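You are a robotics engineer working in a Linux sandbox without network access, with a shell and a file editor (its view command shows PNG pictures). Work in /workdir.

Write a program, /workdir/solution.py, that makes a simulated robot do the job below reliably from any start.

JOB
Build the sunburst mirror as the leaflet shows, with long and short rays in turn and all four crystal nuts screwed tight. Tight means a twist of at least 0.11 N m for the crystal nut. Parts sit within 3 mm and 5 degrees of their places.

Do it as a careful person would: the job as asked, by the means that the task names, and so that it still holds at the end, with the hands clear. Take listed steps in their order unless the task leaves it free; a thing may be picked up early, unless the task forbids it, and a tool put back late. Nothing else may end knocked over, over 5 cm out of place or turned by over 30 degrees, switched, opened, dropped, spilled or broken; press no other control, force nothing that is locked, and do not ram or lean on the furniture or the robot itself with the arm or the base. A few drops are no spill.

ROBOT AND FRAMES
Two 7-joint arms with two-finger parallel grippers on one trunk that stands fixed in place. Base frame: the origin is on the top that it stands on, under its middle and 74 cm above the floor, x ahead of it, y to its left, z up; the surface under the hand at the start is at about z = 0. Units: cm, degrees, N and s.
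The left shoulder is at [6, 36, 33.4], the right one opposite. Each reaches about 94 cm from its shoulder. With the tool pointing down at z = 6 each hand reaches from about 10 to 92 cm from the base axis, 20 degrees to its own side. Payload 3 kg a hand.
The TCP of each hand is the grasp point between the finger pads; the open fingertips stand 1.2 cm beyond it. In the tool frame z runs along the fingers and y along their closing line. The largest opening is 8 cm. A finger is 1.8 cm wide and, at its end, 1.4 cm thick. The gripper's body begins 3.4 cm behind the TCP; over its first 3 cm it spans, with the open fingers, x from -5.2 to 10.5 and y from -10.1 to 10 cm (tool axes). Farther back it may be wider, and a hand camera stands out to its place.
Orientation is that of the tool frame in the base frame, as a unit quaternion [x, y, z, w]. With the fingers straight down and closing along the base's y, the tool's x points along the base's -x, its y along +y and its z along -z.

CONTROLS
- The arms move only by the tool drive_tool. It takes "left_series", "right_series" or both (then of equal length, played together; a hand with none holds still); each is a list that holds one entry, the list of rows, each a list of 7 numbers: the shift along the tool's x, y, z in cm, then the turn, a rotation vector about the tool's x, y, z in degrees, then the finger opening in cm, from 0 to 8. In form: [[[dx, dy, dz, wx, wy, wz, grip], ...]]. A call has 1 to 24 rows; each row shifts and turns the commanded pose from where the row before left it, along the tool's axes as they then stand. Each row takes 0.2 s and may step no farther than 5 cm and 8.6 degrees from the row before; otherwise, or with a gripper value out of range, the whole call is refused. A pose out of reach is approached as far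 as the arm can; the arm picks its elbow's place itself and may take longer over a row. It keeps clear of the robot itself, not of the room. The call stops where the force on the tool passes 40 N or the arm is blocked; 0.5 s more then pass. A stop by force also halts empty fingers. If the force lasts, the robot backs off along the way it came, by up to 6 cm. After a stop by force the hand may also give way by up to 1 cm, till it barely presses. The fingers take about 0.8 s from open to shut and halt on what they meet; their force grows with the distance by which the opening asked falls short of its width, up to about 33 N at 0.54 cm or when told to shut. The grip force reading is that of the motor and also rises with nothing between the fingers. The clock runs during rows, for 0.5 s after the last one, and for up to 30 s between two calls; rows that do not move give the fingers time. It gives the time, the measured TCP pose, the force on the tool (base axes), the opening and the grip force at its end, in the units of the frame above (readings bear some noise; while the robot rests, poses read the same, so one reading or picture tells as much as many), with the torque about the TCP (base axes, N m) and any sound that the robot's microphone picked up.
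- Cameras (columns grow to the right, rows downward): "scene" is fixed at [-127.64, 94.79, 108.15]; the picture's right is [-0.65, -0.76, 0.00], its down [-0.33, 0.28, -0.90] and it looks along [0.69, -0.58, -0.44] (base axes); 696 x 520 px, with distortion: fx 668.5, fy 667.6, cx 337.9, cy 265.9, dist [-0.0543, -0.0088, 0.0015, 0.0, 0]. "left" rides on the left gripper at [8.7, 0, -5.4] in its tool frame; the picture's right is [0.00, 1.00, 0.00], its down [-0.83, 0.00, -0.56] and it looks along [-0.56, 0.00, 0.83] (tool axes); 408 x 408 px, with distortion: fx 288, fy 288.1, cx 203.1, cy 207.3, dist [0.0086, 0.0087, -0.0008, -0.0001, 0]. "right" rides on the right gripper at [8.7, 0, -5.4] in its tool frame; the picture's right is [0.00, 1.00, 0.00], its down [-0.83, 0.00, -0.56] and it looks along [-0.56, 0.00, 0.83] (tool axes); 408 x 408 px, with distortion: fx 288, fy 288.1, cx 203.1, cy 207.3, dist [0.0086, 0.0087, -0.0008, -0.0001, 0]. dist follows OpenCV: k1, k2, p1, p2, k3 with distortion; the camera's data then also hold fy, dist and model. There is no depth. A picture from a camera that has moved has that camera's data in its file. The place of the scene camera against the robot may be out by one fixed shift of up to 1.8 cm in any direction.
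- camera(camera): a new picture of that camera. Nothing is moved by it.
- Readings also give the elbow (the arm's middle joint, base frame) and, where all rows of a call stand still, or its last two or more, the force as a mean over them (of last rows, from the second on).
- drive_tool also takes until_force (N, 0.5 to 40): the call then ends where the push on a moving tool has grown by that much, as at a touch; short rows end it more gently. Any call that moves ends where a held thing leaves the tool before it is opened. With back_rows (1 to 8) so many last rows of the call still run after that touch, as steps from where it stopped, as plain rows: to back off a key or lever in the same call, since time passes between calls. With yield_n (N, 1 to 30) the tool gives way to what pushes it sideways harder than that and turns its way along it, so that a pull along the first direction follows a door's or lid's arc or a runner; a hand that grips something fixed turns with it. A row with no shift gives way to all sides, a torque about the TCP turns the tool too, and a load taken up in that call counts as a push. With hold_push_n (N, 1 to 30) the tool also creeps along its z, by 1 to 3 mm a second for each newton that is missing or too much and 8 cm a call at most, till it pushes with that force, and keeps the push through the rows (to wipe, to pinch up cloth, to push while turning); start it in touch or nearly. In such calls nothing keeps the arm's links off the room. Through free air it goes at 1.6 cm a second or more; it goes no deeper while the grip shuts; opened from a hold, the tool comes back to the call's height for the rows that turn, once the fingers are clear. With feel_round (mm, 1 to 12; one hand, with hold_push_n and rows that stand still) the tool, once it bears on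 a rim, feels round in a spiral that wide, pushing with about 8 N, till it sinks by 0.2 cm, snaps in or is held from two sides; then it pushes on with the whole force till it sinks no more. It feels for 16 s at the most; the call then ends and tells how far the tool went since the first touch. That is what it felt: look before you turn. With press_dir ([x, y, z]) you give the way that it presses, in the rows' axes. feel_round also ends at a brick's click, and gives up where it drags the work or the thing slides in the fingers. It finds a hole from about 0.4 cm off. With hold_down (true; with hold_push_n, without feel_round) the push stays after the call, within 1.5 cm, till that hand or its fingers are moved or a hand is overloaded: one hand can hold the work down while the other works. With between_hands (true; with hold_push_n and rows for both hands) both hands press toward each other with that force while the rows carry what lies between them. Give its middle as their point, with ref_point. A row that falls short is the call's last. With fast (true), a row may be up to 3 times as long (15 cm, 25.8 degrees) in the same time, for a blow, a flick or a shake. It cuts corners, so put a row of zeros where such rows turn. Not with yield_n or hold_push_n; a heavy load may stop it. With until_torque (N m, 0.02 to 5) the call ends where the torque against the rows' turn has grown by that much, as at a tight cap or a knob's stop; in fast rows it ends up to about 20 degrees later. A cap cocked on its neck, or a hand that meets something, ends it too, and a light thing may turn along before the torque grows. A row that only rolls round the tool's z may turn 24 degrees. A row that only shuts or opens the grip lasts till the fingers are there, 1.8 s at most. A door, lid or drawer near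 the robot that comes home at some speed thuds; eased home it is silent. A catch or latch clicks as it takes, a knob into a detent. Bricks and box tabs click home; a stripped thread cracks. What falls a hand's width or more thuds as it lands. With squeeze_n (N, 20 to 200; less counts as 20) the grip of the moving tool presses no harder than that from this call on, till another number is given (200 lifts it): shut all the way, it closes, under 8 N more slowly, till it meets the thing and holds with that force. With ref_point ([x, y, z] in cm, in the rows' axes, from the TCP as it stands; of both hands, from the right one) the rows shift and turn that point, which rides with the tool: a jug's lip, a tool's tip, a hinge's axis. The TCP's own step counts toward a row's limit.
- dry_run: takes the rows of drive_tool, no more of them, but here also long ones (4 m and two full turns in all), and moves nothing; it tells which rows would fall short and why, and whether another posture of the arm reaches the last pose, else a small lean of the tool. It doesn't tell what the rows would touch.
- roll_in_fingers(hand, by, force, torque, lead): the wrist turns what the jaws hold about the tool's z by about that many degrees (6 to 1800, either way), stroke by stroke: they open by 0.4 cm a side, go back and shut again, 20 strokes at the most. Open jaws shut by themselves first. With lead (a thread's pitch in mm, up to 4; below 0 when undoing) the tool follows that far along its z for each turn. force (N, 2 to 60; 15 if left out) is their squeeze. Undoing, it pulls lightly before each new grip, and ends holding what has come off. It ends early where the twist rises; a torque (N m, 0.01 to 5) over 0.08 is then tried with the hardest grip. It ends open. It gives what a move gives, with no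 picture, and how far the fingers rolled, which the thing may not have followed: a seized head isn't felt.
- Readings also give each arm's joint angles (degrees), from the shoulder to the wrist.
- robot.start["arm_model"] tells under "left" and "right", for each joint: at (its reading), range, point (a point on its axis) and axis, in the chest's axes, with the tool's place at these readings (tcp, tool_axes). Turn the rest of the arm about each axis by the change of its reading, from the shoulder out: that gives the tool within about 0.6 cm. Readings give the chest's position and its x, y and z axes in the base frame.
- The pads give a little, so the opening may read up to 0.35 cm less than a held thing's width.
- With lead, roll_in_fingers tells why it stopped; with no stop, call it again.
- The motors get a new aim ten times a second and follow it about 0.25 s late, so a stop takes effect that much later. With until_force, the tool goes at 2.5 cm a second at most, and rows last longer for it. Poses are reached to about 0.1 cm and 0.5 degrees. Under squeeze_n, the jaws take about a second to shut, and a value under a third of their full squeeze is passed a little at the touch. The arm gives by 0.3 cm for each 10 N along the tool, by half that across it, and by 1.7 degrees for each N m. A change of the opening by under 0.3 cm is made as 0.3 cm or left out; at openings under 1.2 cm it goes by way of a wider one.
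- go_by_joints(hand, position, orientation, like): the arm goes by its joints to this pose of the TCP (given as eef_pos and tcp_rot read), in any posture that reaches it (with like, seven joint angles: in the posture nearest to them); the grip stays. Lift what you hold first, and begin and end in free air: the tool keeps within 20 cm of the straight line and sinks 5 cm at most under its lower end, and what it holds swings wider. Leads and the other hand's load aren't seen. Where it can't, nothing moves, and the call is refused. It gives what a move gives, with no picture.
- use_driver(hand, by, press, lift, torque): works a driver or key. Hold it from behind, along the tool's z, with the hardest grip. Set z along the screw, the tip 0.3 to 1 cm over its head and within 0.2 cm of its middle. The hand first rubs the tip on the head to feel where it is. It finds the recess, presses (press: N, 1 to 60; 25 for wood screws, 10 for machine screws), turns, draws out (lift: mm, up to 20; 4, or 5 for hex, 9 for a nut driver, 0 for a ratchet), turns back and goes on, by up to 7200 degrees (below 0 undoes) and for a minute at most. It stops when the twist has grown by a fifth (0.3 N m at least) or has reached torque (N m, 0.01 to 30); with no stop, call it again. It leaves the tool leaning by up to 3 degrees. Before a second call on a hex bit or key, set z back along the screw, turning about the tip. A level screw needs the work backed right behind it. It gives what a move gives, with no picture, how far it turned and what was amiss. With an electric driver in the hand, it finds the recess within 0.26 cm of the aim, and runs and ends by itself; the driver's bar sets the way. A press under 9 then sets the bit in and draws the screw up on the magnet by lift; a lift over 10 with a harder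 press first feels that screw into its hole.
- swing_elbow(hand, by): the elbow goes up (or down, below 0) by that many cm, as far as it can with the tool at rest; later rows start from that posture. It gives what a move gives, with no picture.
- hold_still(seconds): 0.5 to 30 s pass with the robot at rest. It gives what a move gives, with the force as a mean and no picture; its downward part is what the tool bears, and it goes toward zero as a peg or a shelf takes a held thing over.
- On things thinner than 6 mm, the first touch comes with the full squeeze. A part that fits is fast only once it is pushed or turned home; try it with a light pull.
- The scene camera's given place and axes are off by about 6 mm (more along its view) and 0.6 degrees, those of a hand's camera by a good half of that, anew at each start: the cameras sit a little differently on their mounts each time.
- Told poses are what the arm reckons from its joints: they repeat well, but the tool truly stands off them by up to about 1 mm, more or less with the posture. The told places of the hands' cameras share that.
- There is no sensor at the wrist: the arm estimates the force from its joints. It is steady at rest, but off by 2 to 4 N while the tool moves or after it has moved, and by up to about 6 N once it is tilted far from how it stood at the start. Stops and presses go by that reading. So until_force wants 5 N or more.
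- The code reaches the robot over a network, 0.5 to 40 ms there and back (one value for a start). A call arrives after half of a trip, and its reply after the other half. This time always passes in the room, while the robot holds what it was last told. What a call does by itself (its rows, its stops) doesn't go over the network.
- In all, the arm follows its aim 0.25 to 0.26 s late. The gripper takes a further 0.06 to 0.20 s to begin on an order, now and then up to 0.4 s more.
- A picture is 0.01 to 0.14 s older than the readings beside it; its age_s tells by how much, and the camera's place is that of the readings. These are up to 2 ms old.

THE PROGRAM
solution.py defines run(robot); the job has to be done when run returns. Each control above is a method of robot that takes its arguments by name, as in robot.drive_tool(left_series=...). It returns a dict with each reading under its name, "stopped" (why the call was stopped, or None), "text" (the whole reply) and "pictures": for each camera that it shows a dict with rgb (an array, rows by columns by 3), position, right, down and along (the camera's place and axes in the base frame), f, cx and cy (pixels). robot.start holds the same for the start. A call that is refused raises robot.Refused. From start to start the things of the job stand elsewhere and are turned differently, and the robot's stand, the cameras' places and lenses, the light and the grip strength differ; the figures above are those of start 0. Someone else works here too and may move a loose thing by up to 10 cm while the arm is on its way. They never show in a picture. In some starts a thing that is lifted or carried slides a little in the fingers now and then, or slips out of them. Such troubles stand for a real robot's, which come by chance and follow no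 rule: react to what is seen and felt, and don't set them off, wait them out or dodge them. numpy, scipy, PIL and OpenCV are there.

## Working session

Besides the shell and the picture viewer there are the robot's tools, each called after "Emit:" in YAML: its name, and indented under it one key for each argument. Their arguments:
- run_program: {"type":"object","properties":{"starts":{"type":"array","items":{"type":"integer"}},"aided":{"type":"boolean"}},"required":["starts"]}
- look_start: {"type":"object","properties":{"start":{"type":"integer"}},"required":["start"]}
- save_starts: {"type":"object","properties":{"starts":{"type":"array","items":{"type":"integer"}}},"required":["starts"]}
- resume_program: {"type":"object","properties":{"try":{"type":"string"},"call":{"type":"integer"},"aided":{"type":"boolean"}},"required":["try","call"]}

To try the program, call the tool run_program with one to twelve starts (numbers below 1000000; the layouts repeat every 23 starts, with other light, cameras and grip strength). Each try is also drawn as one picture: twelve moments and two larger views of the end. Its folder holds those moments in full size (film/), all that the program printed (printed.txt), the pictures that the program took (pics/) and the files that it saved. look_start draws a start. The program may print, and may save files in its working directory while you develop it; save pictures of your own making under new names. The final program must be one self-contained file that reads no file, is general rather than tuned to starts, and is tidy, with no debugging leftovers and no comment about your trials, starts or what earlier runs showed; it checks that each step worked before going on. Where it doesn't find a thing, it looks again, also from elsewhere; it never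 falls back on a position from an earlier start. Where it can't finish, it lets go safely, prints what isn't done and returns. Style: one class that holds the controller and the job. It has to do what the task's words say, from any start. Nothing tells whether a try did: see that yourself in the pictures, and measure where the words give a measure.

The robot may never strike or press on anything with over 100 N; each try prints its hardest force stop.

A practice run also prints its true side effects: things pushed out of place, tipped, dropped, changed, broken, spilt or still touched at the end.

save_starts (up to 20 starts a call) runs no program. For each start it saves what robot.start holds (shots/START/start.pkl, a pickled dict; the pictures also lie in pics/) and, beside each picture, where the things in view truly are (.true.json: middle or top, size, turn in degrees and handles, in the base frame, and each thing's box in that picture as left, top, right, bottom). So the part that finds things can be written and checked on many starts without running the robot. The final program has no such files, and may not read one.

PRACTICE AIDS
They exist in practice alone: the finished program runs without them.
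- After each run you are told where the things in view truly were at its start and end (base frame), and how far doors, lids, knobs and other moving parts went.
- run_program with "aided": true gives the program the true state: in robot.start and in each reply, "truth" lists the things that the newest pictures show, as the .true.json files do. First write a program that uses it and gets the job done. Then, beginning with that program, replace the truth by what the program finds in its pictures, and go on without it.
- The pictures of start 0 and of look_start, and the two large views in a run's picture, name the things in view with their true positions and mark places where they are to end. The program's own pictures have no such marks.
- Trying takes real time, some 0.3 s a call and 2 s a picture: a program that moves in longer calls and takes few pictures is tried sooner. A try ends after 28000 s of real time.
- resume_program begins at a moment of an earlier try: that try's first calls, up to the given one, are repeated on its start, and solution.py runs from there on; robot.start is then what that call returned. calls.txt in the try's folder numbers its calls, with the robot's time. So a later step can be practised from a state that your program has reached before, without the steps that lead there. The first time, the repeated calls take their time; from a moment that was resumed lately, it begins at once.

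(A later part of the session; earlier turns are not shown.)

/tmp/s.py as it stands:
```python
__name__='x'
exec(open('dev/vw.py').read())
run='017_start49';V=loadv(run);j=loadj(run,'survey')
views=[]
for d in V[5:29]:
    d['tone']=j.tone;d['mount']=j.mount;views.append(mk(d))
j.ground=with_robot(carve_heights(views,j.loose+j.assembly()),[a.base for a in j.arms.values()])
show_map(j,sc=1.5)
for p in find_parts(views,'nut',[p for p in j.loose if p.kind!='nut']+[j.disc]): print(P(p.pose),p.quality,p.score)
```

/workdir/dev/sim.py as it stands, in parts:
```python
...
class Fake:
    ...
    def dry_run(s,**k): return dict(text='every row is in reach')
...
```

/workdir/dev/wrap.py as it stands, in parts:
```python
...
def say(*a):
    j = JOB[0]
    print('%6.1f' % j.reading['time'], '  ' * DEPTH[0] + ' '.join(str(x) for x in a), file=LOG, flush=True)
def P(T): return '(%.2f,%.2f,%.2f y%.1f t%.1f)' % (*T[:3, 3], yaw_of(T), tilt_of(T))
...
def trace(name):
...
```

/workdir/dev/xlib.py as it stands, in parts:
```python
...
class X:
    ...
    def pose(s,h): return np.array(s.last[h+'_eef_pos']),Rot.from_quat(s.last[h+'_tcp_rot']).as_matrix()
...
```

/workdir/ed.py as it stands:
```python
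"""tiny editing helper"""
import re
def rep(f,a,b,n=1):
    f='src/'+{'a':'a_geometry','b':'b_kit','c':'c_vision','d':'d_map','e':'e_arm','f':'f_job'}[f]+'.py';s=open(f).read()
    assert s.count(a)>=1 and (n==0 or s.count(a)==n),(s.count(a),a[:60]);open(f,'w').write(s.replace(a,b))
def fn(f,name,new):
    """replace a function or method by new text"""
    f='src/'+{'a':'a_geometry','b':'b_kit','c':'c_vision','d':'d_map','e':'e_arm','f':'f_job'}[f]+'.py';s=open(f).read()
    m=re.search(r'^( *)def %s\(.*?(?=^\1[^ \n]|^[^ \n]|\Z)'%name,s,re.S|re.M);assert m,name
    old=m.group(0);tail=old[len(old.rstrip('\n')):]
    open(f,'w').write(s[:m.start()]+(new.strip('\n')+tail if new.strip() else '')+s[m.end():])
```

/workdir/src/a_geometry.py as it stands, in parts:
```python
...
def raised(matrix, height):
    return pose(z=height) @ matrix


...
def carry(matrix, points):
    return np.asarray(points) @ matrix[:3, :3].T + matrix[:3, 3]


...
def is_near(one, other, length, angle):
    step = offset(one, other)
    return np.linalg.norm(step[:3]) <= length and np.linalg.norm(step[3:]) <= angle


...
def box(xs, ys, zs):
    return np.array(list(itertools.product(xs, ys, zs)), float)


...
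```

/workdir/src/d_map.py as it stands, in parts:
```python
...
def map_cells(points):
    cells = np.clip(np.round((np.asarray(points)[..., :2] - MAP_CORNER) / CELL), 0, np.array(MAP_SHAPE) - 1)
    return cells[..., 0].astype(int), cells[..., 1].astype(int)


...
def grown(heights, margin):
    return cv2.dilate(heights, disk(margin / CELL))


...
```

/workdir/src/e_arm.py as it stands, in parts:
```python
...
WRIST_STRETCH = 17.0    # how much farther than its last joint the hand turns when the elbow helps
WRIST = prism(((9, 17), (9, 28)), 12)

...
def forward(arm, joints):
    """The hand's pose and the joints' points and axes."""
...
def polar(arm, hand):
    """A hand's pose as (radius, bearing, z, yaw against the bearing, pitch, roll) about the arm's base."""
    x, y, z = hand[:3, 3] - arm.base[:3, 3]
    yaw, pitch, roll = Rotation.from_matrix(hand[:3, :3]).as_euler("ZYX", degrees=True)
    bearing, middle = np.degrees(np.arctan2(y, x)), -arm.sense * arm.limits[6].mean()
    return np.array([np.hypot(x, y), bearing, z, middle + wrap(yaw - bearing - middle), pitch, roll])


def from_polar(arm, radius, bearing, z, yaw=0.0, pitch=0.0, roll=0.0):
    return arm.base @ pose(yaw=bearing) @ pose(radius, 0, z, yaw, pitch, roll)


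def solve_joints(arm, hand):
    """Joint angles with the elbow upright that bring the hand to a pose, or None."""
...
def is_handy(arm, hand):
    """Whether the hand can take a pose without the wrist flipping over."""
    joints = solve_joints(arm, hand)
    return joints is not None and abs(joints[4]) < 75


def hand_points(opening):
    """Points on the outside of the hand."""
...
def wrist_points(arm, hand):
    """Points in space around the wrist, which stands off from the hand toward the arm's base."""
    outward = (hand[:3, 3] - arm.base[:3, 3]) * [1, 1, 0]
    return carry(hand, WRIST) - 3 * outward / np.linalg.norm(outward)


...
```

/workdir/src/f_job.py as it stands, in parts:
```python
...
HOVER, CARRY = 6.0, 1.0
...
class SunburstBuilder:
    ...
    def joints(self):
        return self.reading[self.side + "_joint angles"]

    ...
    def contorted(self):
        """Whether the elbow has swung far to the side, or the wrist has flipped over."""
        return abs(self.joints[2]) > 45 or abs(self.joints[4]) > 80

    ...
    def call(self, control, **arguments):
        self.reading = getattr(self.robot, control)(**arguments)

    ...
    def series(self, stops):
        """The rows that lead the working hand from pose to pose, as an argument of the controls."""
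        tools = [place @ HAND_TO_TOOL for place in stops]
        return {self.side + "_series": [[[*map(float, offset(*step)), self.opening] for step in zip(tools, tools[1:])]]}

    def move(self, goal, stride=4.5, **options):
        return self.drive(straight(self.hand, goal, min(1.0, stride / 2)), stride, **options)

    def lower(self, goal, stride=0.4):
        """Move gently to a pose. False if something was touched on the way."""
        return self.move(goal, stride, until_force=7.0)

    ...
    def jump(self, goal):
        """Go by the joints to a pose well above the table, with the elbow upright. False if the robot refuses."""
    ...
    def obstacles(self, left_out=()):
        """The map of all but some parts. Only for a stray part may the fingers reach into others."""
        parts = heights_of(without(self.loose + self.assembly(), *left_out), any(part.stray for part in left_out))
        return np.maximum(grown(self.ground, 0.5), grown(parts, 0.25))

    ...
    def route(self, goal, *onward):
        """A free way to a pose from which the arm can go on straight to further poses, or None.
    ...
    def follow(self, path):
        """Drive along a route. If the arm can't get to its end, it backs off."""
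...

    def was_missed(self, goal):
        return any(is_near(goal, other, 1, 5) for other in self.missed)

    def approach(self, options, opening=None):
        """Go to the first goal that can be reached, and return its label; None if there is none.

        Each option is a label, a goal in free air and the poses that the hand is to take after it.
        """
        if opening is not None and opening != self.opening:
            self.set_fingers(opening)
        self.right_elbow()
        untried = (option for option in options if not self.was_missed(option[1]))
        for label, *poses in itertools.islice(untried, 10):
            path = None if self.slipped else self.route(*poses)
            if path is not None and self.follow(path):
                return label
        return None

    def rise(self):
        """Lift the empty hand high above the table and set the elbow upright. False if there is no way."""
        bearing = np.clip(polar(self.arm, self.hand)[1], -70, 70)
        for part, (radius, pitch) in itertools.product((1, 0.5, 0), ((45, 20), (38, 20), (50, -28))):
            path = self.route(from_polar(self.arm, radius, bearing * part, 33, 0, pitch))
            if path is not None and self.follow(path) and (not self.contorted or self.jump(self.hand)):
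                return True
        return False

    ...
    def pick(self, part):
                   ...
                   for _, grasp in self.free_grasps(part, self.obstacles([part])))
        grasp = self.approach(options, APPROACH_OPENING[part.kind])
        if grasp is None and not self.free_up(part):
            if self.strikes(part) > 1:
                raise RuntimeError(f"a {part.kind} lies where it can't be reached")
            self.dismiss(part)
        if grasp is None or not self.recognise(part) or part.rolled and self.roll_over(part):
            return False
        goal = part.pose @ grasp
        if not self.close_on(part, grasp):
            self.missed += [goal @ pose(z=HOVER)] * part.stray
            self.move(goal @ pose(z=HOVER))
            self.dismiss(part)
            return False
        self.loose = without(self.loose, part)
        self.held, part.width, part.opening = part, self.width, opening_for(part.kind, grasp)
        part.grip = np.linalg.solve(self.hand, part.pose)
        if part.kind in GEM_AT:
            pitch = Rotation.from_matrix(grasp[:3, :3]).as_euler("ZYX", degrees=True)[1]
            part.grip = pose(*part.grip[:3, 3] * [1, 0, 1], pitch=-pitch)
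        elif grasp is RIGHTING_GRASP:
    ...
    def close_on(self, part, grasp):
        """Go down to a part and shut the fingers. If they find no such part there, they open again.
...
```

```bash
cd /workdir && sed -n 300,510p src/c_vision.py; cat dev/vw.py; cat dev/wrap.py; cat build.py
```

```text
    return best


TURN_PERIOD = {"disc": 30, "bezel": 90, "nut": 45}


def orient_bezel(view, place):
    """The turn of the bezel at which its holes show, with plain metal instead of crystals on both sides."""
    roughness = np.minimum(np.hypot(*np.gradient(view.image, axis=(0, 1))).sum(2), 25)
    roughness[~view.clear] = np.nan
    rim, plain = ring(BEZEL_HOLE, BEZEL_FLOOR, 12), box((-0.35, 0, 0.35), (-0.85, -0.65, 0.65, 0.85), [BEZEL_FLOOR])
    turns, scores = [place @ pose(yaw=angle) for angle in np.arange(0, 90, 1.5)], []
    for turned in turns:
        holes = np.array([carry(turned @ stud_at(angle), np.vstack([rim, plain])) for angle in STUD_ANGLES])
        values = sample(roughness, project(view, holes), np.nan)
        scores.append(np.sum(share(values[:, :len(rim)]) - 1.5 * share(values[:, len(rim):])))
    return turns[np.argmax(scores)]


def fit_rough(view, kind, place, hiding=(), height_spread=0.01):
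    """Sharpen the rough pose of a part that lies on the table."""
    hidden, scale, reaches = covered(view, hiding, 2), pixels_per_cm(view, place), (3, 2, 2)
    if kind == "nut":
        shifts = box(np.linspace(-0.9, 0.9, 10), np.linspace(-0.9, 0.9, 10), [0])
        place = best_match(view, kind, [place @ pose(*shift) for shift in shifts], hidden)
        reaches = (max(1.2, 0.15 * scale), 1.5, 1.5)
    elif kind in GEM_AT:
        place = fit_edges([view], kind, place, (0.05, 1, 0.01, 0.01, 0.01, 8), (6, 3), hiding).pose
        place = best_match(view, kind, [place @ pose(x=shift) for shift in np.arange(-0.72, 0.73, 0.08)], hidden)
    if kind not in GEM_AT:
        first = reaches[:2] if kind == "nut" else (0.35 * scale + 1, 3)
        place = fit_edges([view], kind, place, (1, 1, height_spread, 0.01, 0.01, 0.01), first, hiding).pose
    if kind == "bezel":
        place = orient_bezel(view, place)
    elif kind in TURN_PERIOD:
        turns = [place @ pose(yaw=angle) for angle in np.linspace(0, TURN_PERIOD[kind], 15, endpoint=False)]
        place = best_match(view, kind, turns, hidden)
    return fit_edges([view], kind, place, (1, 1, height_spread, 0.01, 0.01, 8), reaches, hiding)


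def calibrate(views, place, mount):
    """Fit the camera's mount error and the disc's pose to pictures of the bare disc, taking in one at a time."""
    for count in range(1, len(views) + 1):
        fit = fit_edges(views[:count], "disc", levelled(place), (1, 1, 0.01, 0.01, 0.01, 8), (10, 7, 5, 3, 2, 2),
                        mount=mount)
        place, mount = fit.pose, fit.mount
    return fit


def presence(view, part, others=()):
    """How well a part's shape stands out from the table: 1 at best; None where the view can't tell."""
    bodies = placed_solids([part])
    scale = pixels_per_cm(view, part.pose)
    inside = covered(view, bodies)
    around = covered(view, bodies, round(0.8 * scale) + 1) & ~covered(view, bodies, round(0.2 * scale) + 1)
    if part.kind == "bezel":
        hole = covered(view, [carry(part.pose, ring(BEZEL_INNER - 0.2, 0.3))])
        inside &= ~hole
        around |= hole & covered(view, [carry(part.pose, ring(WALL_INNER - 0.2, WALL_TOP))])
    visible = view.clear & ~covered(view, placed_solids(others), 2)
    framed = min(in_frame(view, project(view, points), 2).mean() for points in (np.vstack(bodies), footprint(part)))
    if framed < 0.8 or (inside & visible).sum() < 0.7 * inside.sum() or (around & visible).sum() < 20:
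        return None
    return view.maps["filled"][inside & visible].mean() - view.maps["solid"][around & visible].mean()


def find_parts(views, kind, others=()):
    """Parts of one kind that lie on the table and agree with all the views."""
    sightings = []
    hiding = placed_solids(others)
    for view in views:
        rough = find_rays(view, kind) if kind in GEM_AT else find_round(view, kind, covered(view, hiding, 1))
        for place in rough:
            if (presence(view, new_part(kind, place), others) or 0) > 0.4:
                fit = fit_rough(view, kind, place, hiding)
                part = new_part(kind, levelled(fit.pose))
                part.quality, part.score = fit.quality, presence(view, part, others) or 0
                sightings.append(part)
    found = []
    for part in sorted(sightings, key=lambda part: -part.quality - part.score):
        if part.quality > 0.5 and all(distance(part.pose, other.pose) > 1.4 for other in found):
            scores = [score for score in (presence(view, part, others) for view in views) if score is not None]
            part.score = np.mean(scores) if scores else 0
            if part.score > 0.6:
                found.append(part)
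    return found


# A stray part is spotted by a round landmark on it, and then turned about that:
# (the landmark's middle, its radius, the step of the yaw, the pitches to try).
LANDMARKS = {"mirror": ((0, 0, FLANGE_TOP), FLANGE_RADIUS, 360, [0]),
             "bezel": ((0, 0, WALL_TOP), WALL_OUTER, 2, [0]),
             "nut": ((0, 0, NUT_MIDDLE), NUT_FLAT, 15, [0]),
             "lying nut": ((0, 0, NUT_FLAT), NUT_FLAT, 15, range(-40, 81, 20)),
             **{kind: ((gem, 0, 0.7), 0.75, 2, range(-12, 25, 6)) for kind, gem in GEM_AT.items()}}


def roundness(view, grid, radius, cell, hidden):
    """For each cell of a grid, how well the picture's edges follow a circle around it."""
    pixels = project(view, grid)
    down, across = np.gradient(sample(view.image, pixels), axis=(0, 1))
    edges = ((down + 1j * across) ** 2).sum(2) * (sample(view.clear & ~hidden, pixels) > 0.99) * in_frame(view, pixels, 3)
    edges /= abs(edges) + 8
    kernel, bearing = ring_kernel(radius - 0.15, radius + 0.15, cell)
    return weighted(edges.real, kernel * np.cos(2 * bearing)) + weighted(edges.imag, kernel * np.sin(2 * bearing))


def find_landmarks(views, kind, middle, others):
    """Points in space around a spot at which the views agree on a landmark that belongs to no known part."""
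    (*_, lowest), radius, *_ = LANDMARKS["lying nut" if kind == "nut" else kind]
    cell, heights = 0.125, lowest + np.arange(0, 4.5, 0.35)
    steps = np.arange(-20, 20, cell)
    grid = carry(levelled(middle), box(steps, steps, [0])).reshape(len(steps), len(steps), 3)
    known = [placed_solids([part])[-1] for part in others if part.kind.endswith(kind)]
    scores = np.zeros((len(heights), *grid.shape[:2]))
    for view in views:
        hidden = covered(view, known, 3)
        for score, z in zip(scores, heights):
            if kind in GEM_AT:
                colour = colour_at(view, GEM_COLOUR[kind], grid + [0, 0, z], hidden)
                score += ring_share(colour, 0, radius, cell) - ring_share(colour, 1.2, 1.7, cell) - 0.003 * z
            else:
                pale = ring_share(colour_at(view, "pale", grid + [0, 0, z]), 0, radius, cell) if kind == "nut" else 1
                score += ramp(pale, -0.2, 0.6) * roundness(view, grid + [0, 0, z], radius, cell, hidden) - 0.003 * z
    return [grid[index] + [0, 0, heights[scores[:, index[0], index[1]].argmax()]]
            for index in peaks(scores.max(0), 0.07 * len(views), 12)]


def nut_colours(views, part):
    """1 if a nut's crystal is pale and its cone is of copper, where they show; 0 if not at all."""
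    pale, warm = [], []
    for view in views:
        cone, crystal = (covered(view, [corners]) & view.clear for corners in placed_solids([part]))
        pale += list(view.maps["pale"][crystal & ~cone])
        warm += list(view.maps["warm"][cone & ~crystal])
    return ramp(sum(pale) / (len(pale) + 1), 0.25, 0.55) * ramp((sum(warm) + 80) / (len(warm) + 80), 0.1, 0.35)


def fit_stray(views, kind, start):
    """Fit a part that may be tilted and lie on others. A ray may also be on its side."""
    tipped = (2, 5) if kind in GEM_AT else {"nut": (2, 2), "lying nut": (2, 8)}.get(kind, (6, 6))
    reaches = [max(1.5, length * pixels_per_cm(views[0], start)) for length in (0.5, 0.3, 0.15, 0.08)]
    fit = max((fit_edges(views, shape, start, (0.5, 0.5, 0.3, *tipped, 8), reaches)
               for shape in [kind] + ["ray on its side"] * (kind in GEM_AT)), key=lambda fit: fit.quality)
    if kind.endswith("nut"):
        fit.quality *= nut_colours(views, new_part(kind, fit.pose))
    return fit


def take_pose(part, place):
    """Give a part the pose that was fitted to it."""
    if part.kind == "lying nut":
        part.tip = np.degrees(np.arctan2(-place[2, 0], place[2, 2]))
        place = pose(*carry(place, [0, 0, NUT_FLAT]), yaw_of(place @ pose(pitch=-part.tip))) @ pose(z=-NUT_FLAT)
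    part.pose = place


def stray_at(views, kind, point):
    """The part of a kind that fits best around a landmark. Of near equals, the least tilted is taken."""
    options = []
    for name in [kind] + ["lying nut"] * (kind == "nut"):
        middle, _, step, pitches = LANDMARKS[name]
        for pitch in pitches:
            starts = [pose(*point, yaw, pitch) @ pose(*np.negative(middle))
                      for yaw in range(0, TURN_PERIOD.get(name, 360), step)]
            if carry(starts[0], solids(name)[0])[:, 2].min() > -0.8:
                starts.sort(key=lambda place: -sum(edge_score(view, name, place) for view in views))
                fits = [fit_stray(views, name, start) for start in starts[:1 if pitch else 3]]
                options += [(fit.count * (fit.quality - 0.6 - tilt_of(fit.pose) / 1000), name, fit) for fit in fits]
    _, name, fit = max(options, key=lambda option: option[0])
    part = new_part(name, None, stray=True)
    take_pose(part, fit.pose)
    part.quality = fit.quality - (kind == "nut") * 8 / (fit.count + 1)
    return part


def roll_of(view, ray):
    """0 if a ray's gem faces up. If not, the side of the ray to which it has to be rolled: 1 or -1."""
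    along = np.linspace(-1.5, 1.5, 25) + GEM_AT[ray.kind]
    right, middle, left = (share(colour_at(view, GEM_COLOUR[ray.kind], carry(ray.pose, box(along, [y], [0.8]))))
                           for y in (-0.35, 0, 0.35))
    return 0 if min(right, middle, left) > 0.15 else 1 if right > left else -1


def orient_bare_disc(views, place):
    """Of the twelve turns that fit the disc's slots, the one that also fits its studs."""
    turns = [place @ pose(yaw=angle) for angle in range(0, 360, 30)]
    return max(turns, key=lambda turned: sum(stud_feet(view, turned) for view in views))


def stud_feet(view, place):
    """How little of the wedges' brass shows where the studs should stand."""
    feet = carry(place, ring(STUD_CIRCLE, WEDGE_TOP + 0.2, 4, phase=STUD_ANGLES[0]))
    return np.median(sample(view.tones[..., 0], project(view, feet)))


def orient_disc(view, place, fitted):
    """Sharpen a rough pose of the disc. Its rays give the turn; of equal turns, the least is taken."""
    rays = [part for part in fitted if part.kind in GEM_AT]
    if not rays:
        return orient_bare_disc([view], levelled(fit_rough(view, "disc", place).pose))
    middle = [carry(place, prism(((WALL_OUTER + 0.5, 0), (WALL_OUTER + 0.5, STUD_TOP))))]
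    place = fit_edges([view], "disc", place, (1, 1, 0.01, 0.01, 0.01, 0.01), (8, 5, 3), middle).pose
    scores = {}
    for angle in range(-180, 180):
        turned = place @ pose(yaw=angle)
        gems = [share(colour_at(view, GEM_COLOUR[ray.kind],
                                carry(turned @ ray.seat, ring(0.65, 0.8, 8, x=GEM_AT[ray.kind])))) for ray in rays]
        scores[angle] = np.mean(gems) - abs(angle) / 600 + (stud_feet(view, turned) if len(rays) == len(fitted) else 0)
    return levelled(place @ pose(yaw=max(scores, key=scores.get)))

exec(open('dev/off.py').read())
def loadv(run):
    import glob
    d=glob.glob('runs/'+run+'*')[0] if not os.path.isdir('runs/'+run) else 'runs/'+run
    return sum((pickle.load(open(f,'rb')) for f in sorted(glob.glob(d+'/views*.pkl'))),[])
import os
def mk(d):
    v=make_view(d['pic'],d['hand'],d['opening']);set_mount(v,d['mount']);classify(v,d['tone'] if d['tone'] is not None else table_tone([v]));v.rgb=np.asarray(d['pic']['rgb']);v.d=d
    return v
if __name__=='__main__':
    V=loadv(sys.argv[1]);ims=[];raw='raw' in sys.argv;sc=2
    idx=[int(a) for a in sys.argv[2:] if a.lstrip('-').isdigit()]
    for i in idx:
        v=mk(V[i]);im=draw(v,[] if raw else [(k,P) for k,P,q,w in V[i]['fits']],sc,not raw)
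        cv2.putText(im,'v%d'%i,(8,24),0,.8,(255,0,0),2);ims.append(im)
    n=len(ims);mont(ims,'v/a.png',2 if n<=4 else 3 if n<=9 else 4,1 if n<=2 else .75 if n<=4 else .6 if n<=9 else .45)
def loadj(run,name='end'):
    f=sorted(glob.glob('runs/%s/state_%s_*.pkl'%(run,name)))[-1]
    j=SunburstBuilder.__new__(SunburstBuilder);vars(j).update(pickle.load(open(f,'rb')));j.reading={};return j
def sethand(j,T):
    j.reading=dict(j.reading);j.reading[j.side+'_eef_pos']=T[:3,3];j.reading[j.side+'_tcp_rot']=Rotation.from_matrix((T@HAND_TO_TOOL)[:3,:3]).as_quat()
    j.reading[j.side+'_joint angles']=solve_joints(j.arm,T);j.reading[j.side+'_width']=2.4
def P(T): return '(%.2f,%.2f,%.2f y%.1f t%.1f)' % (*T[:3, 3], yaw_of(T), tilt_of(T))
def show_map(j,out='v/a.png',sc=2):
    H=np.maximum(j.ground,heights_of(j.loose+j.assembly()))
    im=cv2.applyColorMap(np.uint8(np.clip(np.sqrt(H)*45,0,255)),cv2.COLORMAP_TURBO)[...,::-1].copy();im[H==0]=255;im[H>=TALL]=60
    im[(H>0)&(j.ground==0)]=(200,0,200)
    if j.spot is not None:
        r,c=map_cells(j.spot[:3,3]);cv2.circle(im,(int(c),int(r)),int(WORK_ROOM/CELL),(0,160,0),1)
    r,c=map_cells(j.arm.base[:3,3]);cv2.circle(im,(int(c),int(r)),4,(255,0,0),-1)
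    im=im[60:420,max(0,c-300):c+300][::-1,::-1].copy()
    if out: mont([im],out,1,sc)
    return im


# ================= development wrapper =================
import pickle, time, traceback, os
np.set_printoptions(precision=2, suppress=True, linewidth=200)
LOG = open('dev.log', 'w'); VIEWS = []; JOB = [None]; DEPTH = [0]
def say(*a):
    j = JOB[0]
    print('%6.1f' % j.reading['time'], '  ' * DEPTH[0] + ' '.join(str(x) for x in a), file=LOG, flush=True)
def P(T): return '(%.2f,%.2f,%.2f y%.1f t%.1f)' % (*T[:3, 3], yaw_of(T), tilt_of(T))
def S(x):
    if isinstance(x, np.ndarray) and x.shape == (4, 4): return P(x)
    if isinstance(x, SimpleNamespace): return '%s%s' % (x.kind, P(x.pose)) if hasattr(x, 'kind') else 'v%s' % getattr(x, 'number', '?')
    if isinstance(x, np.ndarray) and x.size > 20: return 'arr'
    if isinstance(x, (list, tuple)): return '[' + ' '.join(map(S, x[:8])) + ']'
    return str(x)
def trace(name):
    f = getattr(SunburstBuilder, name)
    def g(self, *a, **k):
        say(name, *map(S, a)); DEPTH[0] += 1; t = time.process_time()
        try: r = f(self, *a, **k)
        finally: DEPTH[0] -= 1
        t = time.process_time() - t
        if r is not None and r is not True or t > 9: say('<' + name, S(r), 'cpu%.0f' % t)
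        return r
    setattr(SunburstBuilder, name, g)
for n in TRACED:
    if hasattr(SunburstBuilder, n): trace(n)
_call = SunburstBuilder.call
def call(self, control, **k):
    _call(self, control, **k); r = self.reading; s = self.side; JOB[0].calls += 1
    note = r['stopped'] or ''
    if control not in ('drive_tool', 'go_by_joints', 'hold_still', 'swing_elbow') or 'out of reach' in r['text'] or k.get('feel_round'):
        note += ' | ' + ' '.join(l for l in r['text'].split('\n') if not l.startswith(('left_', 'right_', 'chest', 'head', 'time', 'right joints', 'left joints')))
    say('.%d %s' % (JOB[0].calls, control[:5]), len(k[s + '_series'][0]) if control == 'drive_tool' else '', P(self.hand), 'w%.2f' % self.width, 'F', r[s + '_force'], 'T', r[s + '_wrist_torque'][2], 'q', np.round(r[s + '_joint angles']).astype(int)[[1, 2, 3, 4, 6]], note)
SunburstBuilder.call = call
_look = SunburstBuilder.look
def look(self):
    v = _look(self); v.number = len(VIEWS); JOB[0].calls += 1
    VIEWS.append(dict(pic=PIC[0]['pictures'][self.side], hand=v.hand, opening=v.opening, mount=self.mount, tone=self.tone, fits=[], truth=PIC[0].get('truth'), time=self.reading['time'],
                      held=self.held and SimpleNamespace(**vars(self.held)), disc=self.disc and self.disc.pose, fitted=[SimpleNamespace(**vars(p)) for p in self.fitted], loose=[SimpleNamespace(**vars(p)) for p in self.loose]))
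    say('look v%d' % v.number, )
    return v
SunburstBuilder.look = look
_fit = fit_edges
def fit_edges(views, kind, start, *a, **k):
    f = _fit(views, kind, start, *a, **k); who = sys._getframe(1).f_code.co_name
    if who not in ('fit_rough', 'calibrate') or sys._getframe(2).f_code.co_name in ('<genexpr>', 'calibrate_close') and (who == 'calibrate' or a[0][5] == 8):
        say('fit', kind, 'q%.2f n%d' % (f.quality, f.count), 'd', offset(start, f.pose), P(f.pose), '' if f.mount is None else offset(np.eye(4), f.mount))
        for v in views: VIEWS[v.number]['fits'].append((kind, f.pose, f.quality, who))
    return f
import sys
PIC = [None]
def checkpoint(job, name):
    state = {k: v for k, v in vars(job).items() if k not in ('robot', 'reading') and not callable(v)}
    pickle.dump(state, open('state_%s_%d.pkl' % (name, job.calls), 'wb')); say('CHECKPOINT', name, job.calls)
def run(robot):
    class Proxy:
        def __getattr__(s, n): return getattr(robot, n)
        def camera(s, **k): PIC[0] = robot.camera(**k); return PIC[0]
    job = SunburstBuilder.__new__(SunburstBuilder)
    if RESUME:
        vars(job).update(pickle.loads(RESUME)); job.robot = Proxy(); job.reading = robot.start
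    else:
        job.__init__(Proxy()); job.calls = 0
    JOB[0] = job
    try: main(job)
    except Exception:
        say(traceback.format_exc()); print(traceback.format_exc().strip().split('\n')[-1][:120])
    finally:
        print('t', job.reading['time'], 'fitted', len(job.fitted), 'cpu %.0f' % time.process_time())
        for n in range(0, len(VIEWS), 60): pickle.dump(VIEWS[n:n + 60], open('views%02d.pkl' % (n // 60), 'wb'))
        if job.ground is not None: checkpoint(job, 'end')
import sys,glob,base64,zlib
s=''.join(open(f).read() for f in sorted(glob.glob('src/[a-z]_*.py')))
if len(sys.argv)>1:
    s+='\n\nimport base64,zlib\nRESUME=%s\n'%('zlib.decompress(base64.b64decode(%r))'%base64.b64encode(zlib.compress(open(sys.argv[2],'rb').read())) if len(sys.argv)>2 else None)
    s+="TRACED='survey search find_disc calibrate_close recognise free_up clear_away pick park draw_out slide_disc choose_spot put_in line_up add rise check_seated turn_nut tighten turn_to roll_over dismiss close_on search_around take_strays inspect measure_held sink'.split()\n"
    s+=open('dev/wrap.py').read()+open('dev/%s.py'%sys.argv[1]).read()
open('solution.py','w').write(s);compile(s,'solution.py','exec')
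```

```bash
cd /workdir && cat > /tmp/e.py <<'EOF'
import sys;sys.path.insert(0,'.')
from ed import *
fn('f','is_free','''
    def is_clear(self, path, heights, opening, cargo=()):
        """Whether the hand and its cargo touch nothing along a path."""
        points = np.vstack([hand_points(opening), np.reshape(cargo, (-1, 3))])
        swept = np.array([np.vstack([carry(place, points), wrist_points(self.arm, place)]) for place in path])
        below = heights[map_cells(swept)]
        return not ((swept[..., 2] < below + 0.3) & (below > 0)).any() and swept[..., 2].min() >= -0.1

    def is_free(self, path, heights, opening, cargo=()):
        """Whether a path is clear, and within the arm's reach."""
        return self.is_clear(path, heights, opening, cargo) and all(
            solve_joints(self.arm, place) is not None or is_near(place, self.hand, 4, 15)
            for place in path[::-2] + path[:1])
''')
rep('f','''    def was_missed(self, goal):
''','''    def back_off(self):
        """If the hand all but touches something mapped, ease it away by the shortest way. False if it didn't move."""
        if self.is_clear([self.hand, raised(self.hand, 2)], grown(self.ground, 0.75), self.width):
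            return False
        heights, cargo = np.maximum(self.obstacles(), grown(self.ground, 1.5)), self.cargo()
        shifts = sorted(box(range(-5, 6), range(-5, 6), range(6)), key=np.linalg.norm)
        for goal in (pose(*shift) @ self.hand for shift in shifts):
            if self.is_free([goal, raised(goal, 2)], heights, self.width, cargo):
                return self.lower(goal)
        return False

    def unwind(self):
        """If the wrist has flipped over, turn it back. False if it didn't move."""
        if abs(self.joints[4]) < FLIPPED:
            return False
        heights, cargo = self.obstacles(), self.cargo()
        clear = (path for path in unwinding_paths(self.arm, np.array(self.joints), self.hand)
                 if self.is_clear(path[3:], heights, self.width, cargo))
        path = next(filter(self.reaches, itertools.islice(clear, 10)), None)
        return path is not None and self.follow(path)

    def travel(self, *poses):
        """Go by a free route to the first of some poses. False if the hand doesn't get there."""
        path = self.route(*poses)
        if path is None and self.back_off() | self.unwind():
            path = self.route(*poses)
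        return path is not None and not self.slipped and self.follow(path)

    def was_missed(self, goal):
''')
rep('f','''            path = None if self.slipped else self.route(*poses)
            if path is not None and self.follow(path):
                return label
''','''            if not self.slipped and self.travel(*poses):
                return label
''')
rep('f','''            path = self.route(from_polar(self.arm, radius, bearing * part, 33, 0, pitch))
            if path is not None and self.follow(path) and (not self.contorted or self.jump(self.hand)):
''','''            if (self.travel(from_polar(self.arm, radius, bearing * part, 33, 0, pitch))
                    and (not self.contorted or self.jump(self.hand))):
''')
rep('f','abs(self.joints[4]) > 80','abs(self.joints[4]) > FLIPPED')
rep('e','''WRIST = prism''','''FLIPPED = 80.0    # beyond this turn of the forearm, the wrist has flipped over
WRIST = prism''')
rep('e','abs(joints[4]) < 75\n','''abs(joints[4]) < FLIPPED - 5


def unwinding_paths(arm, joints, hand):
    """Paths on which the shoulder lifts the hand, and all joints then turn evenly to a plain posture."""
    error, bearing = np.linalg.solve(forward(arm, joints)[0], hand), polar(arm, hand)[1]
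    for z, lift, aside, radius in itertools.product((10, 18, 33), (5, 15, 30), (0, -20, 20), (45, 38, 55)):
        stops = joints, joints - lift * np.eye(7)[1], solve_joints(arm, from_polar(arm, radius, bearing + aside, z, 0, 25))
        if stops[-1] is not None:
            yield [forward(arm, angles)[0] @ error for start, end in zip(stops, stops[1:])
                   for angles in np.linspace(start, end, int(abs(end - start).max()) + 2)[1:]]
''')
rep('f','''        goal = part.pose @ grasp
        if not self.close_on(part, grasp):
''','''        goal = part.pose @ grasp
        if not self.is_clear([goal @ pose(z=1.6), goal @ pose(z=HOVER)], self.ground, self.opening):
            return False
        if not self.close_on(part, grasp):
''')
EOF
python /tmp/e.py; cat dev/m5.py; cat dev/m8.py | head -60; ls runs/028_start112 runs/028_start132 runs/028_start102 runs/028_start109 | head -70; cat L.sh K.sh
```

```text
def main(j):
    try: j.build()
    finally:
        if j.ground is not None: checkpoint(j,'last')
        j.withdraw()
MODES={(-15.36, -110.6, 69.97): (102, 'table'), (-38.82, -33.97, 64.54): (109, 'table'), (-11.32, -17.78, 92.93): (112, 'table'), (-33.31, -103.8, 36.29): (117, 'over'), (-20.51, -103.05, 76.08): (118, 'over'), (-15.12, -103.57, 64.91): (119, 'over'), (-10.41, -3.8, 86.7): (123, 'over'), (-6.22, 37.59, 65.56): (125, 'over'), (-44.78, -103.71, 50.63): (127, 'over'), (-10.04, -3.89, 86.96): (129, 'over'), (-16.56, 43.01, 67.38): (130, 'table'), (7.92, 103.26, 64.65): (132, 'over')}
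def drag_trial(j,ray,touch,shift,variant):
    fine,pre,stride,op={0:(0,.25,1.,0),1:(1,.14,.4,0),2:(1,.14,1.,0),3:(1,.07,.4,0),4:(1,.14,.4,.6),5:(1,.25,.4,0)}[variant]
    ev=[]
    def note(tag):
        s=j.reading['stopped'] or ''
        if 'limit at' in s: ev.append(tag+s.split('limit at ')[1].split(' ')[0])
        elif s and tag!='L': ev.append(tag+'u')
    if not j.approach([(True,touch@pose(z=3),touch,shift@touch)],op): return None
    j.move(raised(touch,1.3),2.)
    if fine: j.lower(raised(touch,.75));note('A')
    pressed=not j.lower(touch,.1 if fine else .25);note('L');z=j.hand[2,3]-touch[2,3]
    start=raised(j.hand,-pre*pressed);j.move(start);note('P');f0=j.reading[j.side+'_force'][2]
    j.move(shift@start,stride,until_force=20. if variant==0 else 15.);note('D');f1=j.reading[j.side+'_force'][2]
    went=(j.hand-touch)[:2,3];j.move(raised(j.hand,3))
    return ev,z,f0,f1,went
def drag_mode(j,rng):
    for kind in GEM_AT:
        for _ in range(3):
            ray=min((p for p in j.loose if p.kind==kind),key=j.effort)
            if j.pick(ray): break
        ray.rolled=1;j.park();ray.rolled=0;ray.stray=False;home=ray.pose
        if not any(ray is p for p in j.loose): continue
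        for n in range(26):
            variant=[0,1,2,3,4,5,1,3][n%8];H=j.obstacles([ray])
            for _ in range(200):
                pitch=rng.choice([0,10,10,-10,22,32]);yaw=polar(j.arm,ray.pose@pose(x=3))[1]+rng.uniform(-40,40)
                touch=pose(*carry(ray.pose,(2.3,0,RAY_TOP-.4)),yaw,pitch)@pose(-.9*np.sign(pitch),0,1.2)
                shift=pose(*carry(pose(yaw=rng.uniform(0,360)),[4,0,0]))
                if distance(shift@ray.pose,home)<6 and j.is_free(through(touch@pose(z=6),touch,shift@touch),H,.6) and not grown(H,.5)[map_cells(carry(shift,footprint(ray)))].any(): break
            else: break
            r=drag_trial(j,ray,touch,shift,variant)
            if r is None: continue
            before=ray.pose;ev,z,f0,f1,went=r
            v=j.look_down_on(pose(*went)@before,14)
            if v is None: break
            c=[fit_rough(v,kind,s) for s in find_rays(v,kind) if distance(s,pose(*went/2)@before)<4.5]
            if not c or max(f.quality for f in c)<.6: say('LOST');break
            ray.pose=levelled(max(c,key=lambda f:f.quality).pose)
            got=(carry(ray.pose,[2.3,0,0])-carry(before,[2.3,0,0]))@shift[:3,3]/4
            say('DRAG var',variant,'pitch',pitch,'dir %.0f'%wrap(np.degrees(np.arctan2(shift[1,3],shift[0,3]))-yaw),'z %.2f f0 %.0f f1 %.0f went %.1f got %.1f turn %.0f'%(z,f0,f1,np.linalg.norm(went),got,wrap(yaw_of(ray.pose)-yaw_of(before))),'ev',','.join(ev))
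def topple(j,rng,over):
    H=j.obstacles();room=room_around(j.ground>0);near=rng.uniform()<.5
    for _ in range(3000):
        if over: xy=carry(j.disc.pose@pose(yaw=rng.uniform(0,360)),[rng.uniform(3,12),0,0])[:2];z=7.5+rng.uniform(0,.7)
        else:
            xy=from_polar(j.arm,rng.uniform(30,60),rng.uniform(-80,80),0)[:2,3];z=4.2
            if near and room[map_cells(np.r_[xy,0])]>8: continue
        tip=15 if over else 38
        goal=pose(*xy,z,polar(j.arm,pose(*xy))[1]+rng.uniform(-40,40),rng.choice([-tip*.75,tip]),rng.uniform(-15,15))
        if j.is_free([goal,raised(goal,4)],H,3.4,j.cargo()) and j.approach([(True,goal)]): break
        if j.slipped: break
    say('DROP',P(j.hand@j.held.grip))
    j.set_fingers(3.6);place=j.hand@j.held.grip;j.held=None;j.move(raised(j.hand,4),2.);j.search(place)
def nut_mode(j,rng,over,end):
    last=lambda:[p for p in j.loose if p.kind.endswith('nut')][-1]
    while j.reading['time']<end and KIT['nut']>sum(p.kind=='nut' for p in j.fitted):
        try:
            if not j.held:
                if not j.all_known(): j.search(j.hand)
runs/028_start102:
calls.txt
dev.log
film
film.png
pics
printed.txt
solution.py
state_end_1020.pkl
state_last_1016.pkl
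views00.pkl
views01.pkl
views02.pkl
views03.pkl

runs/028_start109:
calls.txt
dev.log
film
film.png
pics
printed.txt
solution.py
state_end_1055.pkl
state_last_1051.pkl
views00.pkl
views01.pkl
views02.pkl
views03.pkl

runs/028_start112:
calls.txt
dev.log
film
film.png
pics
printed.txt
solution.py
state_end_494.pkl
state_last_494.pkl
views00.pkl
views01.pkl

runs/028_start132:
calls.txt
dev.log
film
film.png
pics
printed.txt
solution.py
state_end_839.pkl
state_last_839.pkl
views00.pkl
views01.pkl
views02.pkl
views03.pkl
#!/bin/bash
# L.sh RUN t0 t1 [width]
sed -E 's/ +/ /g; s/-0\. /0 /g; s/ 0\. / 0 /g' runs/$1/dev.log | awk -v a=$2 -v b=$3 '$1+0>=a&&$1+0<=b' | cut -c1-${4:-190}
#!/bin/bash
./L.sh $1 $2 $3 ${4:-130} | grep -vE " fit disc| look v|search_around|take_strays|turn_to| search " | awk '!($2=="fit" && ($0 ~ / q0\.[0-5]/ )) {print}' | awk '{ if ($2=="fit") { if (n++<2) print } else {n=0; if ($0 !~ /drive/ || $0 ~ /limit|w[0-2]\./) print} }'
```

```bash
cd /workdir && sed -i "s/inspect measure_held sink'/inspect measure_held sink'/" build.py && cat > dev/m9.py <<'EOF'
for n in ('unwind','back_off'): trace(n)
def main(j):
    print('q',np.round(j.joints),P(j.hand))
    print('rise',j.rise(),np.round(j.joints),P(j.hand))
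EOF
python build.py m9 runs/028_start112/state_end_494.pkl; tail -3 runs/028_start112/calls.txt | cut -c1-150; tail -3 runs/028_start132/calls.txt | cut -c1-150; grep -c . runs/028_start112/calls.txt; ./L.sh 028_start109 670 715 150 | grep -v " fit " | head -40
```

```text
1737 819.7 s dry_run
1738 819.7 s dry_run
1739 819.8 s dry_run
2703 1295.7 s dry_run
2704 1295.8 s dry_run
2705 1295.8 s dry_run
1739
 671.1 .427 drive 24 (38.40,51.56,5.62 y20.1 t47.9) w3.17 F [5.3, 0.8, -2.0] T 0.01 q [ 28 4 128 -6 0] 
 672.6 .428 drive 5 (46.34,55.38,5.62 y25.9 t49.9) w3.17 F [4.4, 0.5, -1.7] T -0.04 q [ 39 5 106 -2 2] 
 672.6 recognise lying nut(42.18,53.35,0.00 y26.0 t0.0)
 672.6 look v87
 672.6 <recognise True cpu0
 672.6 close_on lying nut(42.21,53.57,-0.06 y47.9 t0.0) (0.00,0.00,1.66 y0.0 t50.0)
 674.0 .430 drive 4 (43.88,55.52,3.77 y48.2 t50.0) w3.17 F [4.9, 0.2, -2.2] T -0.2 q [ 38 3 113 10 9] 
 676.5 .431 drive 10 (42.24,53.55,1.56 y47.5 t50.1) w3.17 F [5.2, 1.7, -1.8] T 0.08 q [ 38 3 117 11 8] 
 677.8 .432 drive 2 (42.24,53.56,1.56 y47.5 t50.1) w2.08 F [5.4, 1.7, -1.7] T 0.07 q [ 38 3 117 11 8] 
 679.3 .433 drive 5 (44.62,56.17,4.55 y47.6 t50.0) w2.08 F [3.8, 0.5, -1.8] T 0.03 q [ 38 3 111 10 9] 
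 679.3 PARK nut (-0.58,0.00,-2.21 y25.1 t28.0) w2.08
 679.3 park
 710.8 .434 drive 13 (44.64,56.20,1.55 y47.6 t49.9) w2.05 F [3.7, 0.4, -0.5] T -0.11 q [ 42 3 109 10 8] stopped in row 10 (left hand): the force on th
 711.9 .435 drive 2 (44.64,56.20,1.54 y47.6 t49.9) w3.17 F [3.6, 0.4, -0.9] T -0.11 q [ 42 3 109 10 8] 
 713.2 .436 drive 4 (44.61,56.18,6.60 y47.6 t50.0) w3.17 F [4.1, 0.3, -1.8] T -0.11 q [ 36 2 111 10 9] 
 713.2 search (44.61,56.18,6.60 y47.6 t50.0)
 713.2 search_around (44.61,56.18,6.60 y47.6 t50.0)
 713.2 <search_around False cpu77
 713.2 find_disc
```

Emit:
resume_program:
  try: "028_start112"
  call: 1739

```text
start 112: the program ran to its end; ended at 825 s after 7 calls; force stops 0; side effects: none; picture: runs/029_start112/film.png
truly, at the start (base frame, cm): backing disc middle [29.3, 24.9, 1.7], turned -75.0 degrees; long gold ray middle [26.8, 45.3, 0.6], turned 93.0 degrees; short silver ray middle [31.1, 54.6, 0.6], turned 98.0 degrees; long gold ray middle [36.7, 53.6, 0.6], turned 78.0 degrees; short silver ray middle [44.9, 43.9, 0.6], turned 68.0 degrees; long gold ray middle [10.1, 1.0, 0.6], turned -106.0 degrees; short silver ray middle [22.8, 4.7, 0.6], turned -85.0 degrees; long gold ray middle [28.2, -0.6, 0.6], turned -97.0 degrees; short silver ray middle [32.8, 3.0, 0.6], turned -91.0 degrees; long gold ray middle [37.4, -0.5, 0.6], turned -91.0 degrees; short silver ray middle [41.8, 6.3, 0.6], turned -79.0 degrees; gold-rimmed mirror middle [48.2, -12.6, 0.8], turned -121.0 degrees; copper bezel middle [17.6, 70.1, 0.8], turned -108.0 degrees; crystal nut middle [18.1, -12.3, 1.6], turned -61.0 degrees; crystal nut middle [26.5, -20.7, 1.6], turned -66.0 degrees; crystal nut middle [22.3, -7.7, 1.6],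 turned -107.0 degrees
truly, at the end (base frame, cm): backing disc middle [29.3, 24.9, 1.7], turned -75.0 degrees; long gold ray middle [26.8, 45.3, 0.6], turned 93.0 degrees; short silver ray middle [31.1, 54.6, 0.6], turned 98.0 degrees; long gold ray middle [36.7, 53.6, 0.6], turned 78.0 degrees; short silver ray middle [44.9, 43.9, 0.6], turned 68.0 degrees; long gold ray middle [10.1, 1.0, 0.6], turned -106.0 degrees; short silver ray middle [22.8, 4.7, 0.6], turned -85.0 degrees; long gold ray middle [28.2, -0.6, 0.6], turned -97.0 degrees; short silver ray middle [32.8, 3.0, 0.6], turned -91.0 degrees; long gold ray middle [37.4, -0.5, 0.6], turned -91.0 degrees; short silver ray middle [41.8, 6.3, 0.6], turned -79.0 degrees; gold-rimmed mirror middle [48.2, -12.6, 0.8], turned -121.0 degrees; crystal nut middle [18.1, -12.3, 1.6], turned -61.0 degrees; crystal nut middle [26.5, -20.7, 1.6], turned -66.0 degrees; crystal nut middle [16.9, -5.8, 1.6], turned -80.0 degrees; copper stem middle [37.5, 95.5, 6.3], turned -90.0 degrees
q [ -27.   26.  -33.  136. -147.  -26.  119.] (26.88,62.75,6.34 y26.7 t0.3)
rise True [-44.  -4.  -8. 122.  -0.  83.   0.] (33.53,71.50,32.99 y51.9 t19.9)
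t 825.5 fitted 0 cpu 1
```

```bash
cd /workdir && ./L.sh 029_start112 0 9999 170; python build.py m9 runs/028_start132/state_end_839.pkl
```

```text
 819.8 rise
 819.8 back_off
 819.8 <back_off False cpu0
 819.8 unwind
 823.5 .495 drive 15 (33.77,71.49,9.98 y52.0 t24.9) w3.48 F [-2.3, -2.0, 2.5] T -0.04 q [ 19 -6 128 2 -2] 
 825.5 .496 drive 7 (33.53,71.50,32.99 y51.9 t19.9) w3.48 F [-0.1, -0.7, 2.1] T -0.19 q [ -4 -8 122 0 0] 
 825.5 CHECKPOINT end 496
```

Emit:
resume_program:
  try: "028_start132"
  call: 2705

```text
start 132: the program ran to its end; ended at 1299 s after 117 calls; force stops 0; side effects: none; picture: runs/030_start132/film.png
truly, at the start (base frame, cm): backing disc middle [27.8, 19.0, 1.7], turned -86.0 degrees; long gold ray middle [17.7, 38.7, 0.6], turned 98.0 degrees; short silver ray middle [22.4, 42.0, 0.6], turned 85.0 degrees; long gold ray middle [27.5, 43.5, 0.6], turned 89.0 degrees; short silver ray middle [31.4, 43.7, 0.6], turned 85.0 degrees; long gold ray middle [37.2, 45.6, 0.6], turned 88.0 degrees; short silver ray middle [42.8, 38.2, 0.6], turned 86.0 degrees; long gold ray middle [12.3, 3.5, 0.6], turned -100.0 degrees; short silver ray middle [19.8, -1.8, 0.6], turned -98.0 degrees; long gold ray middle [27.1, -3.8, 0.6], turned -83.0 degrees; short silver ray middle [32.8, -7.6, 0.6], turned -91.0 degrees; long gold ray middle [37.8, -5.8, 0.6], turned -89.0 degrees; short silver ray middle [42.7, -5.3, 0.6], turned -97.0 degrees; gold-rimmed mirror middle [38.0, -25.9, 0.8], turned -85.0 degrees; copper bezel middle [27.1, 63.1, 0.8], turned -119.0 degrees; crystal nut middle [15.4, -20.0, 1.6], turned -92.0 degrees
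truly, at the end (base frame, cm): backing disc middle [27.7, -0.4, 1.7], turned -106.0 degrees; long gold ray middle [20.8, 6.9, 1.2], turned 134.0 degrees; short silver ray middle [25.7, 7.9, 1.2], turned 103.0 degrees; long gold ray middle [30.5, 9.3, 1.2], turned 74.0 degrees; short silver ray middle [33.9, 5.5, 1.2], turned 44.0 degrees; long gold ray middle [37.4, 2.0, 1.2], turned 14.0 degrees; short silver ray middle [19.5, 1.9, 1.2], turned 164.0 degrees; long gold ray middle [24.9, -10.0, 1.2], turned -106.0 degrees; short silver ray middle [21.5, -6.3, 1.2], turned -137.0 degrees; long gold ray middle [18.0, -2.8, 1.2], turned -166.0 degrees; short silver ray middle [29.8, -8.7, 1.2], turned -76.0 degrees; long gold ray middle [34.6, -7.6, 1.2], turned -46.0 degrees; short silver ray middle [35.9, -2.8, 1.2], turned -16.0 degrees; gold-rimmed mirror middle [27.6, -0.4, 2.7], turned -74.0 degrees; copper bezel middle [27.7, -0.4, 3.0], turned 164.0 degrees; crystal nut middle [24.2, 3.5, 4.2], turned 80.0 degrees
q [ 143.   42.  -87.  149. -112.  -32.  118.] (22.17,4.94,12.04 y-64.4 t17.1)
rise False [ 143.   42.  -87.  149. -112.  -32.  118.] (22.17,4.94,12.04 y-64.4 t17.1)
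t 1295.8 fitted 14 cpu 3
```

```bash
cd /workdir && cat > dev/m9.py <<'EOF'
for n in ('unwind','back_off'): trace(n)
def main(j):
    print('q',j.side,np.round(j.joints),P(j.hand),j.reading[j.side+'_elbow'])
    H=j.obstacles();n=0
    for i,path in enumerate(unwinding_paths(j.arm,np.array(j.joints),j.hand)):
        c=j.is_clear(path[3:],H,j.width)
        stops = [j.hand] + path[::-(len(path) // 20 + 1)][::-1]
        t=j.robot.dry_run(**j.series(stops))["text"]
        say(i,c,P(path[-1]),t[:400].replace('\n',' '))
    for s in box((-4,0,4),(-4,0,4),(0,4)):
        say(s,j.robot.dry_run(**j.series([j.hand,pose(*s)@j.hand,pose(*s*3)@j.hand]))["text"][:300].replace('\n',' '))
    j.call('swing_elbow',hand=j.side,by=30.)
    print('q',j.side,np.round(j.joints),P(j.hand),j.reading[j.side+'_elbow'])
EOF
python build.py m9 runs/028_start132/state_end_839.pkl; ./L.sh 028_start132 1150 1300 170 | grep -v " fit " | head -40
```

```text
1150.7 .773 drive 2 (32.72,60.10,1.39 y-7.8 t0.3) w3.16 F [-1.0, -0.6, 0.2] T 0.07 q [ 36 -32 133 -131 80] 
1151.8 .774 drive 3 (32.69,59.99,6.35 y-7.7 t0.3) w3.16 F [-0.8, -1.4, 0.9] T -0.11 q [ 30 -39 133 -140 89] 
1151.8 pick lying nut(32.83,60.08,0.00 y-8.0 t0.0)
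1151.8 turn_to (32.83,60.08,0.00 y-8.0 t0.0)
1151.8 rise
1151.8 <rise False cpu1
1153.7 .775 swing (32.69,60.02,6.37 y-7.8 t0.2) w3.16 F [-1.3, -2.2, 0.2] T -0.1 q [ 27 -23 131 -157 106] | left hand out of reach, approached as far as the arm can: row 
1154.7 .776 drive 2 (32.81,60.05,7.37 y-8.3 t0.4) w3.16 F [-0.7, 0.1, 0.0] T -0.15 q [ 25 -24 131 -157 106] 
1154.7 recognise lying nut(32.83,60.08,0.00 y-8.0 t0.0)
1154.7 look v176
1154.7 <recognise True cpu0
1154.7 close_on lying nut(32.74,60.06,-0.00 y-7.2 t0.0) (0.00,0.00,1.40 y0.0 t0.0)
1155.7 .778 drive 2 (32.75,60.07,4.81 y-7.3 t0.3) w3.16 F [-1.7, -1.5, 0.7] T 0.0 q [ 30 -27 131 -148 98] 
1158.2 .779 drive 10 (32.74,60.09,1.42 y-6.8 t0.3) w3.16 F [-0.5, -1.5, 1.9] T 0.07 q [ 34 -26 131 -140 90] 
1159.4 .780 drive 2 (32.73,60.08,1.40 y-6.8 t0.3) w1.96 F [-0.4, -1.5, 2.1] T 0.04 q [ 34 -26 131 -140 90] 
1160.7 .781 drive 4 (32.77,60.08,4.40 y-6.8 t0.3) w1.96 F [-1.1, -0.8, -0.7] T -0.06 q [ 31 -31 132 -143 93] 
1160.7 PARK lying nut (0.01,0.00,-1.40 y0.0 t0.0) w1.96
1160.7 park
1161.5 .782 swing (32.77,60.08,4.40 y-6.8 t0.3) w1.96 F [-1.0, -0.8, -0.6] T -0.07 q [ 31 -31 132 -143 93] | left hand out of reach, approached as far as the arm can: row
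1163.3 .783 drive 4 (33.42,56.01,2.44 y10.9 t0.0) w1.96 F [-1.0, -0.8, -0.1] T -0.05 q [ 32 -34 138 -129 100] 
1163.3 look v177
1163.3 measure_held v177
1164.2 .785 drive 2 (33.56,55.96,2.43 y10.9 t0.1) w1.96 F [-1.0, -0.7, 0.5] T -0.03 q [ 32 -34 138 -129 101] 
1166.0 .786 drive 6 (33.58,55.94,1.40 y10.4 t0.0) w1.96 F [-0.6, -1.2, 3.7] T 0.12 q [ 33 -32 138 -128 98] 
1167.1 .787 drive 2 (33.46,55.91,1.29 y10.4 t0.0) w3.16 F [-0.3, -0.4, 0.2] T 0.11 q [ 33 -32 138 -127 98] 
1168.2 .788 drive 3 (33.49,55.89,6.32 y10.4 t0.0) w3.16 F [-1.3, -1.1, 0.5] T -0.07 q [ 29 -44 138 -135 106] 
1168.2 pick lying nut(33.51,55.99,0.00 y11.0 t0.0)
1168.2 turn_to (33.51,55.99,0.00 y11.0 t0.0)
1168.2 rise
1168.2 <rise False cpu1
1170.1 .789 swing (33.47,55.90,6.34 y10.4 t0.2) w3.16 F [-1.4, -1.6, 1.1] T -0.11 q [ 26 -32 136 -147 120] | left hand out of reach, approached as far as the arm can: row
1171.1 .790 drive 2 (33.58,55.99,7.47 y10.9 t0.0) w3.16 F [-0.9, -1.2, -0.1] T -0.18 q [ 25 -36 136 -147 120] 
1171.1 recognise lying nut(33.51,55.99,0.00 y11.0 t0.0)
1171.1 look v178
1171.1 <recognise True cpu0
1171.1 close_on lying nut(33.60,55.94,-0.06 y10.2 t0.0) (0.00,0.00,1.40 y0.0 t0.0)
1172.1 .792 drive 2 (33.52,55.95,4.69 y10.4 t0.1) w3.16 F [-0.2, -0.9, 1.5] T 0.04 q [ 29 -35 137 -138 110] 
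1174.6 .793 drive 10 (33.66,55.98,1.32 y10.4 t0.0) w3.16 F [-1.7, -1.3, 1.1] T 0.1 q [ 33 -31 137 -129 100] 
1175.9 .794 drive 2 (33.66,55.98,1.31 y9.9 t0.0) w1.96 F [-1.5, -2.2, 1.3] T 0.12 q [ 33 -31 137 -129 100] 
1177.3 .795 drive 4 (33.66,55.99,4.38 y9.9 t0.0) w1.96 F [-0.6, -1.8, -0.8] T 0.03 q [ 30 -38 138 -133 105] 
```

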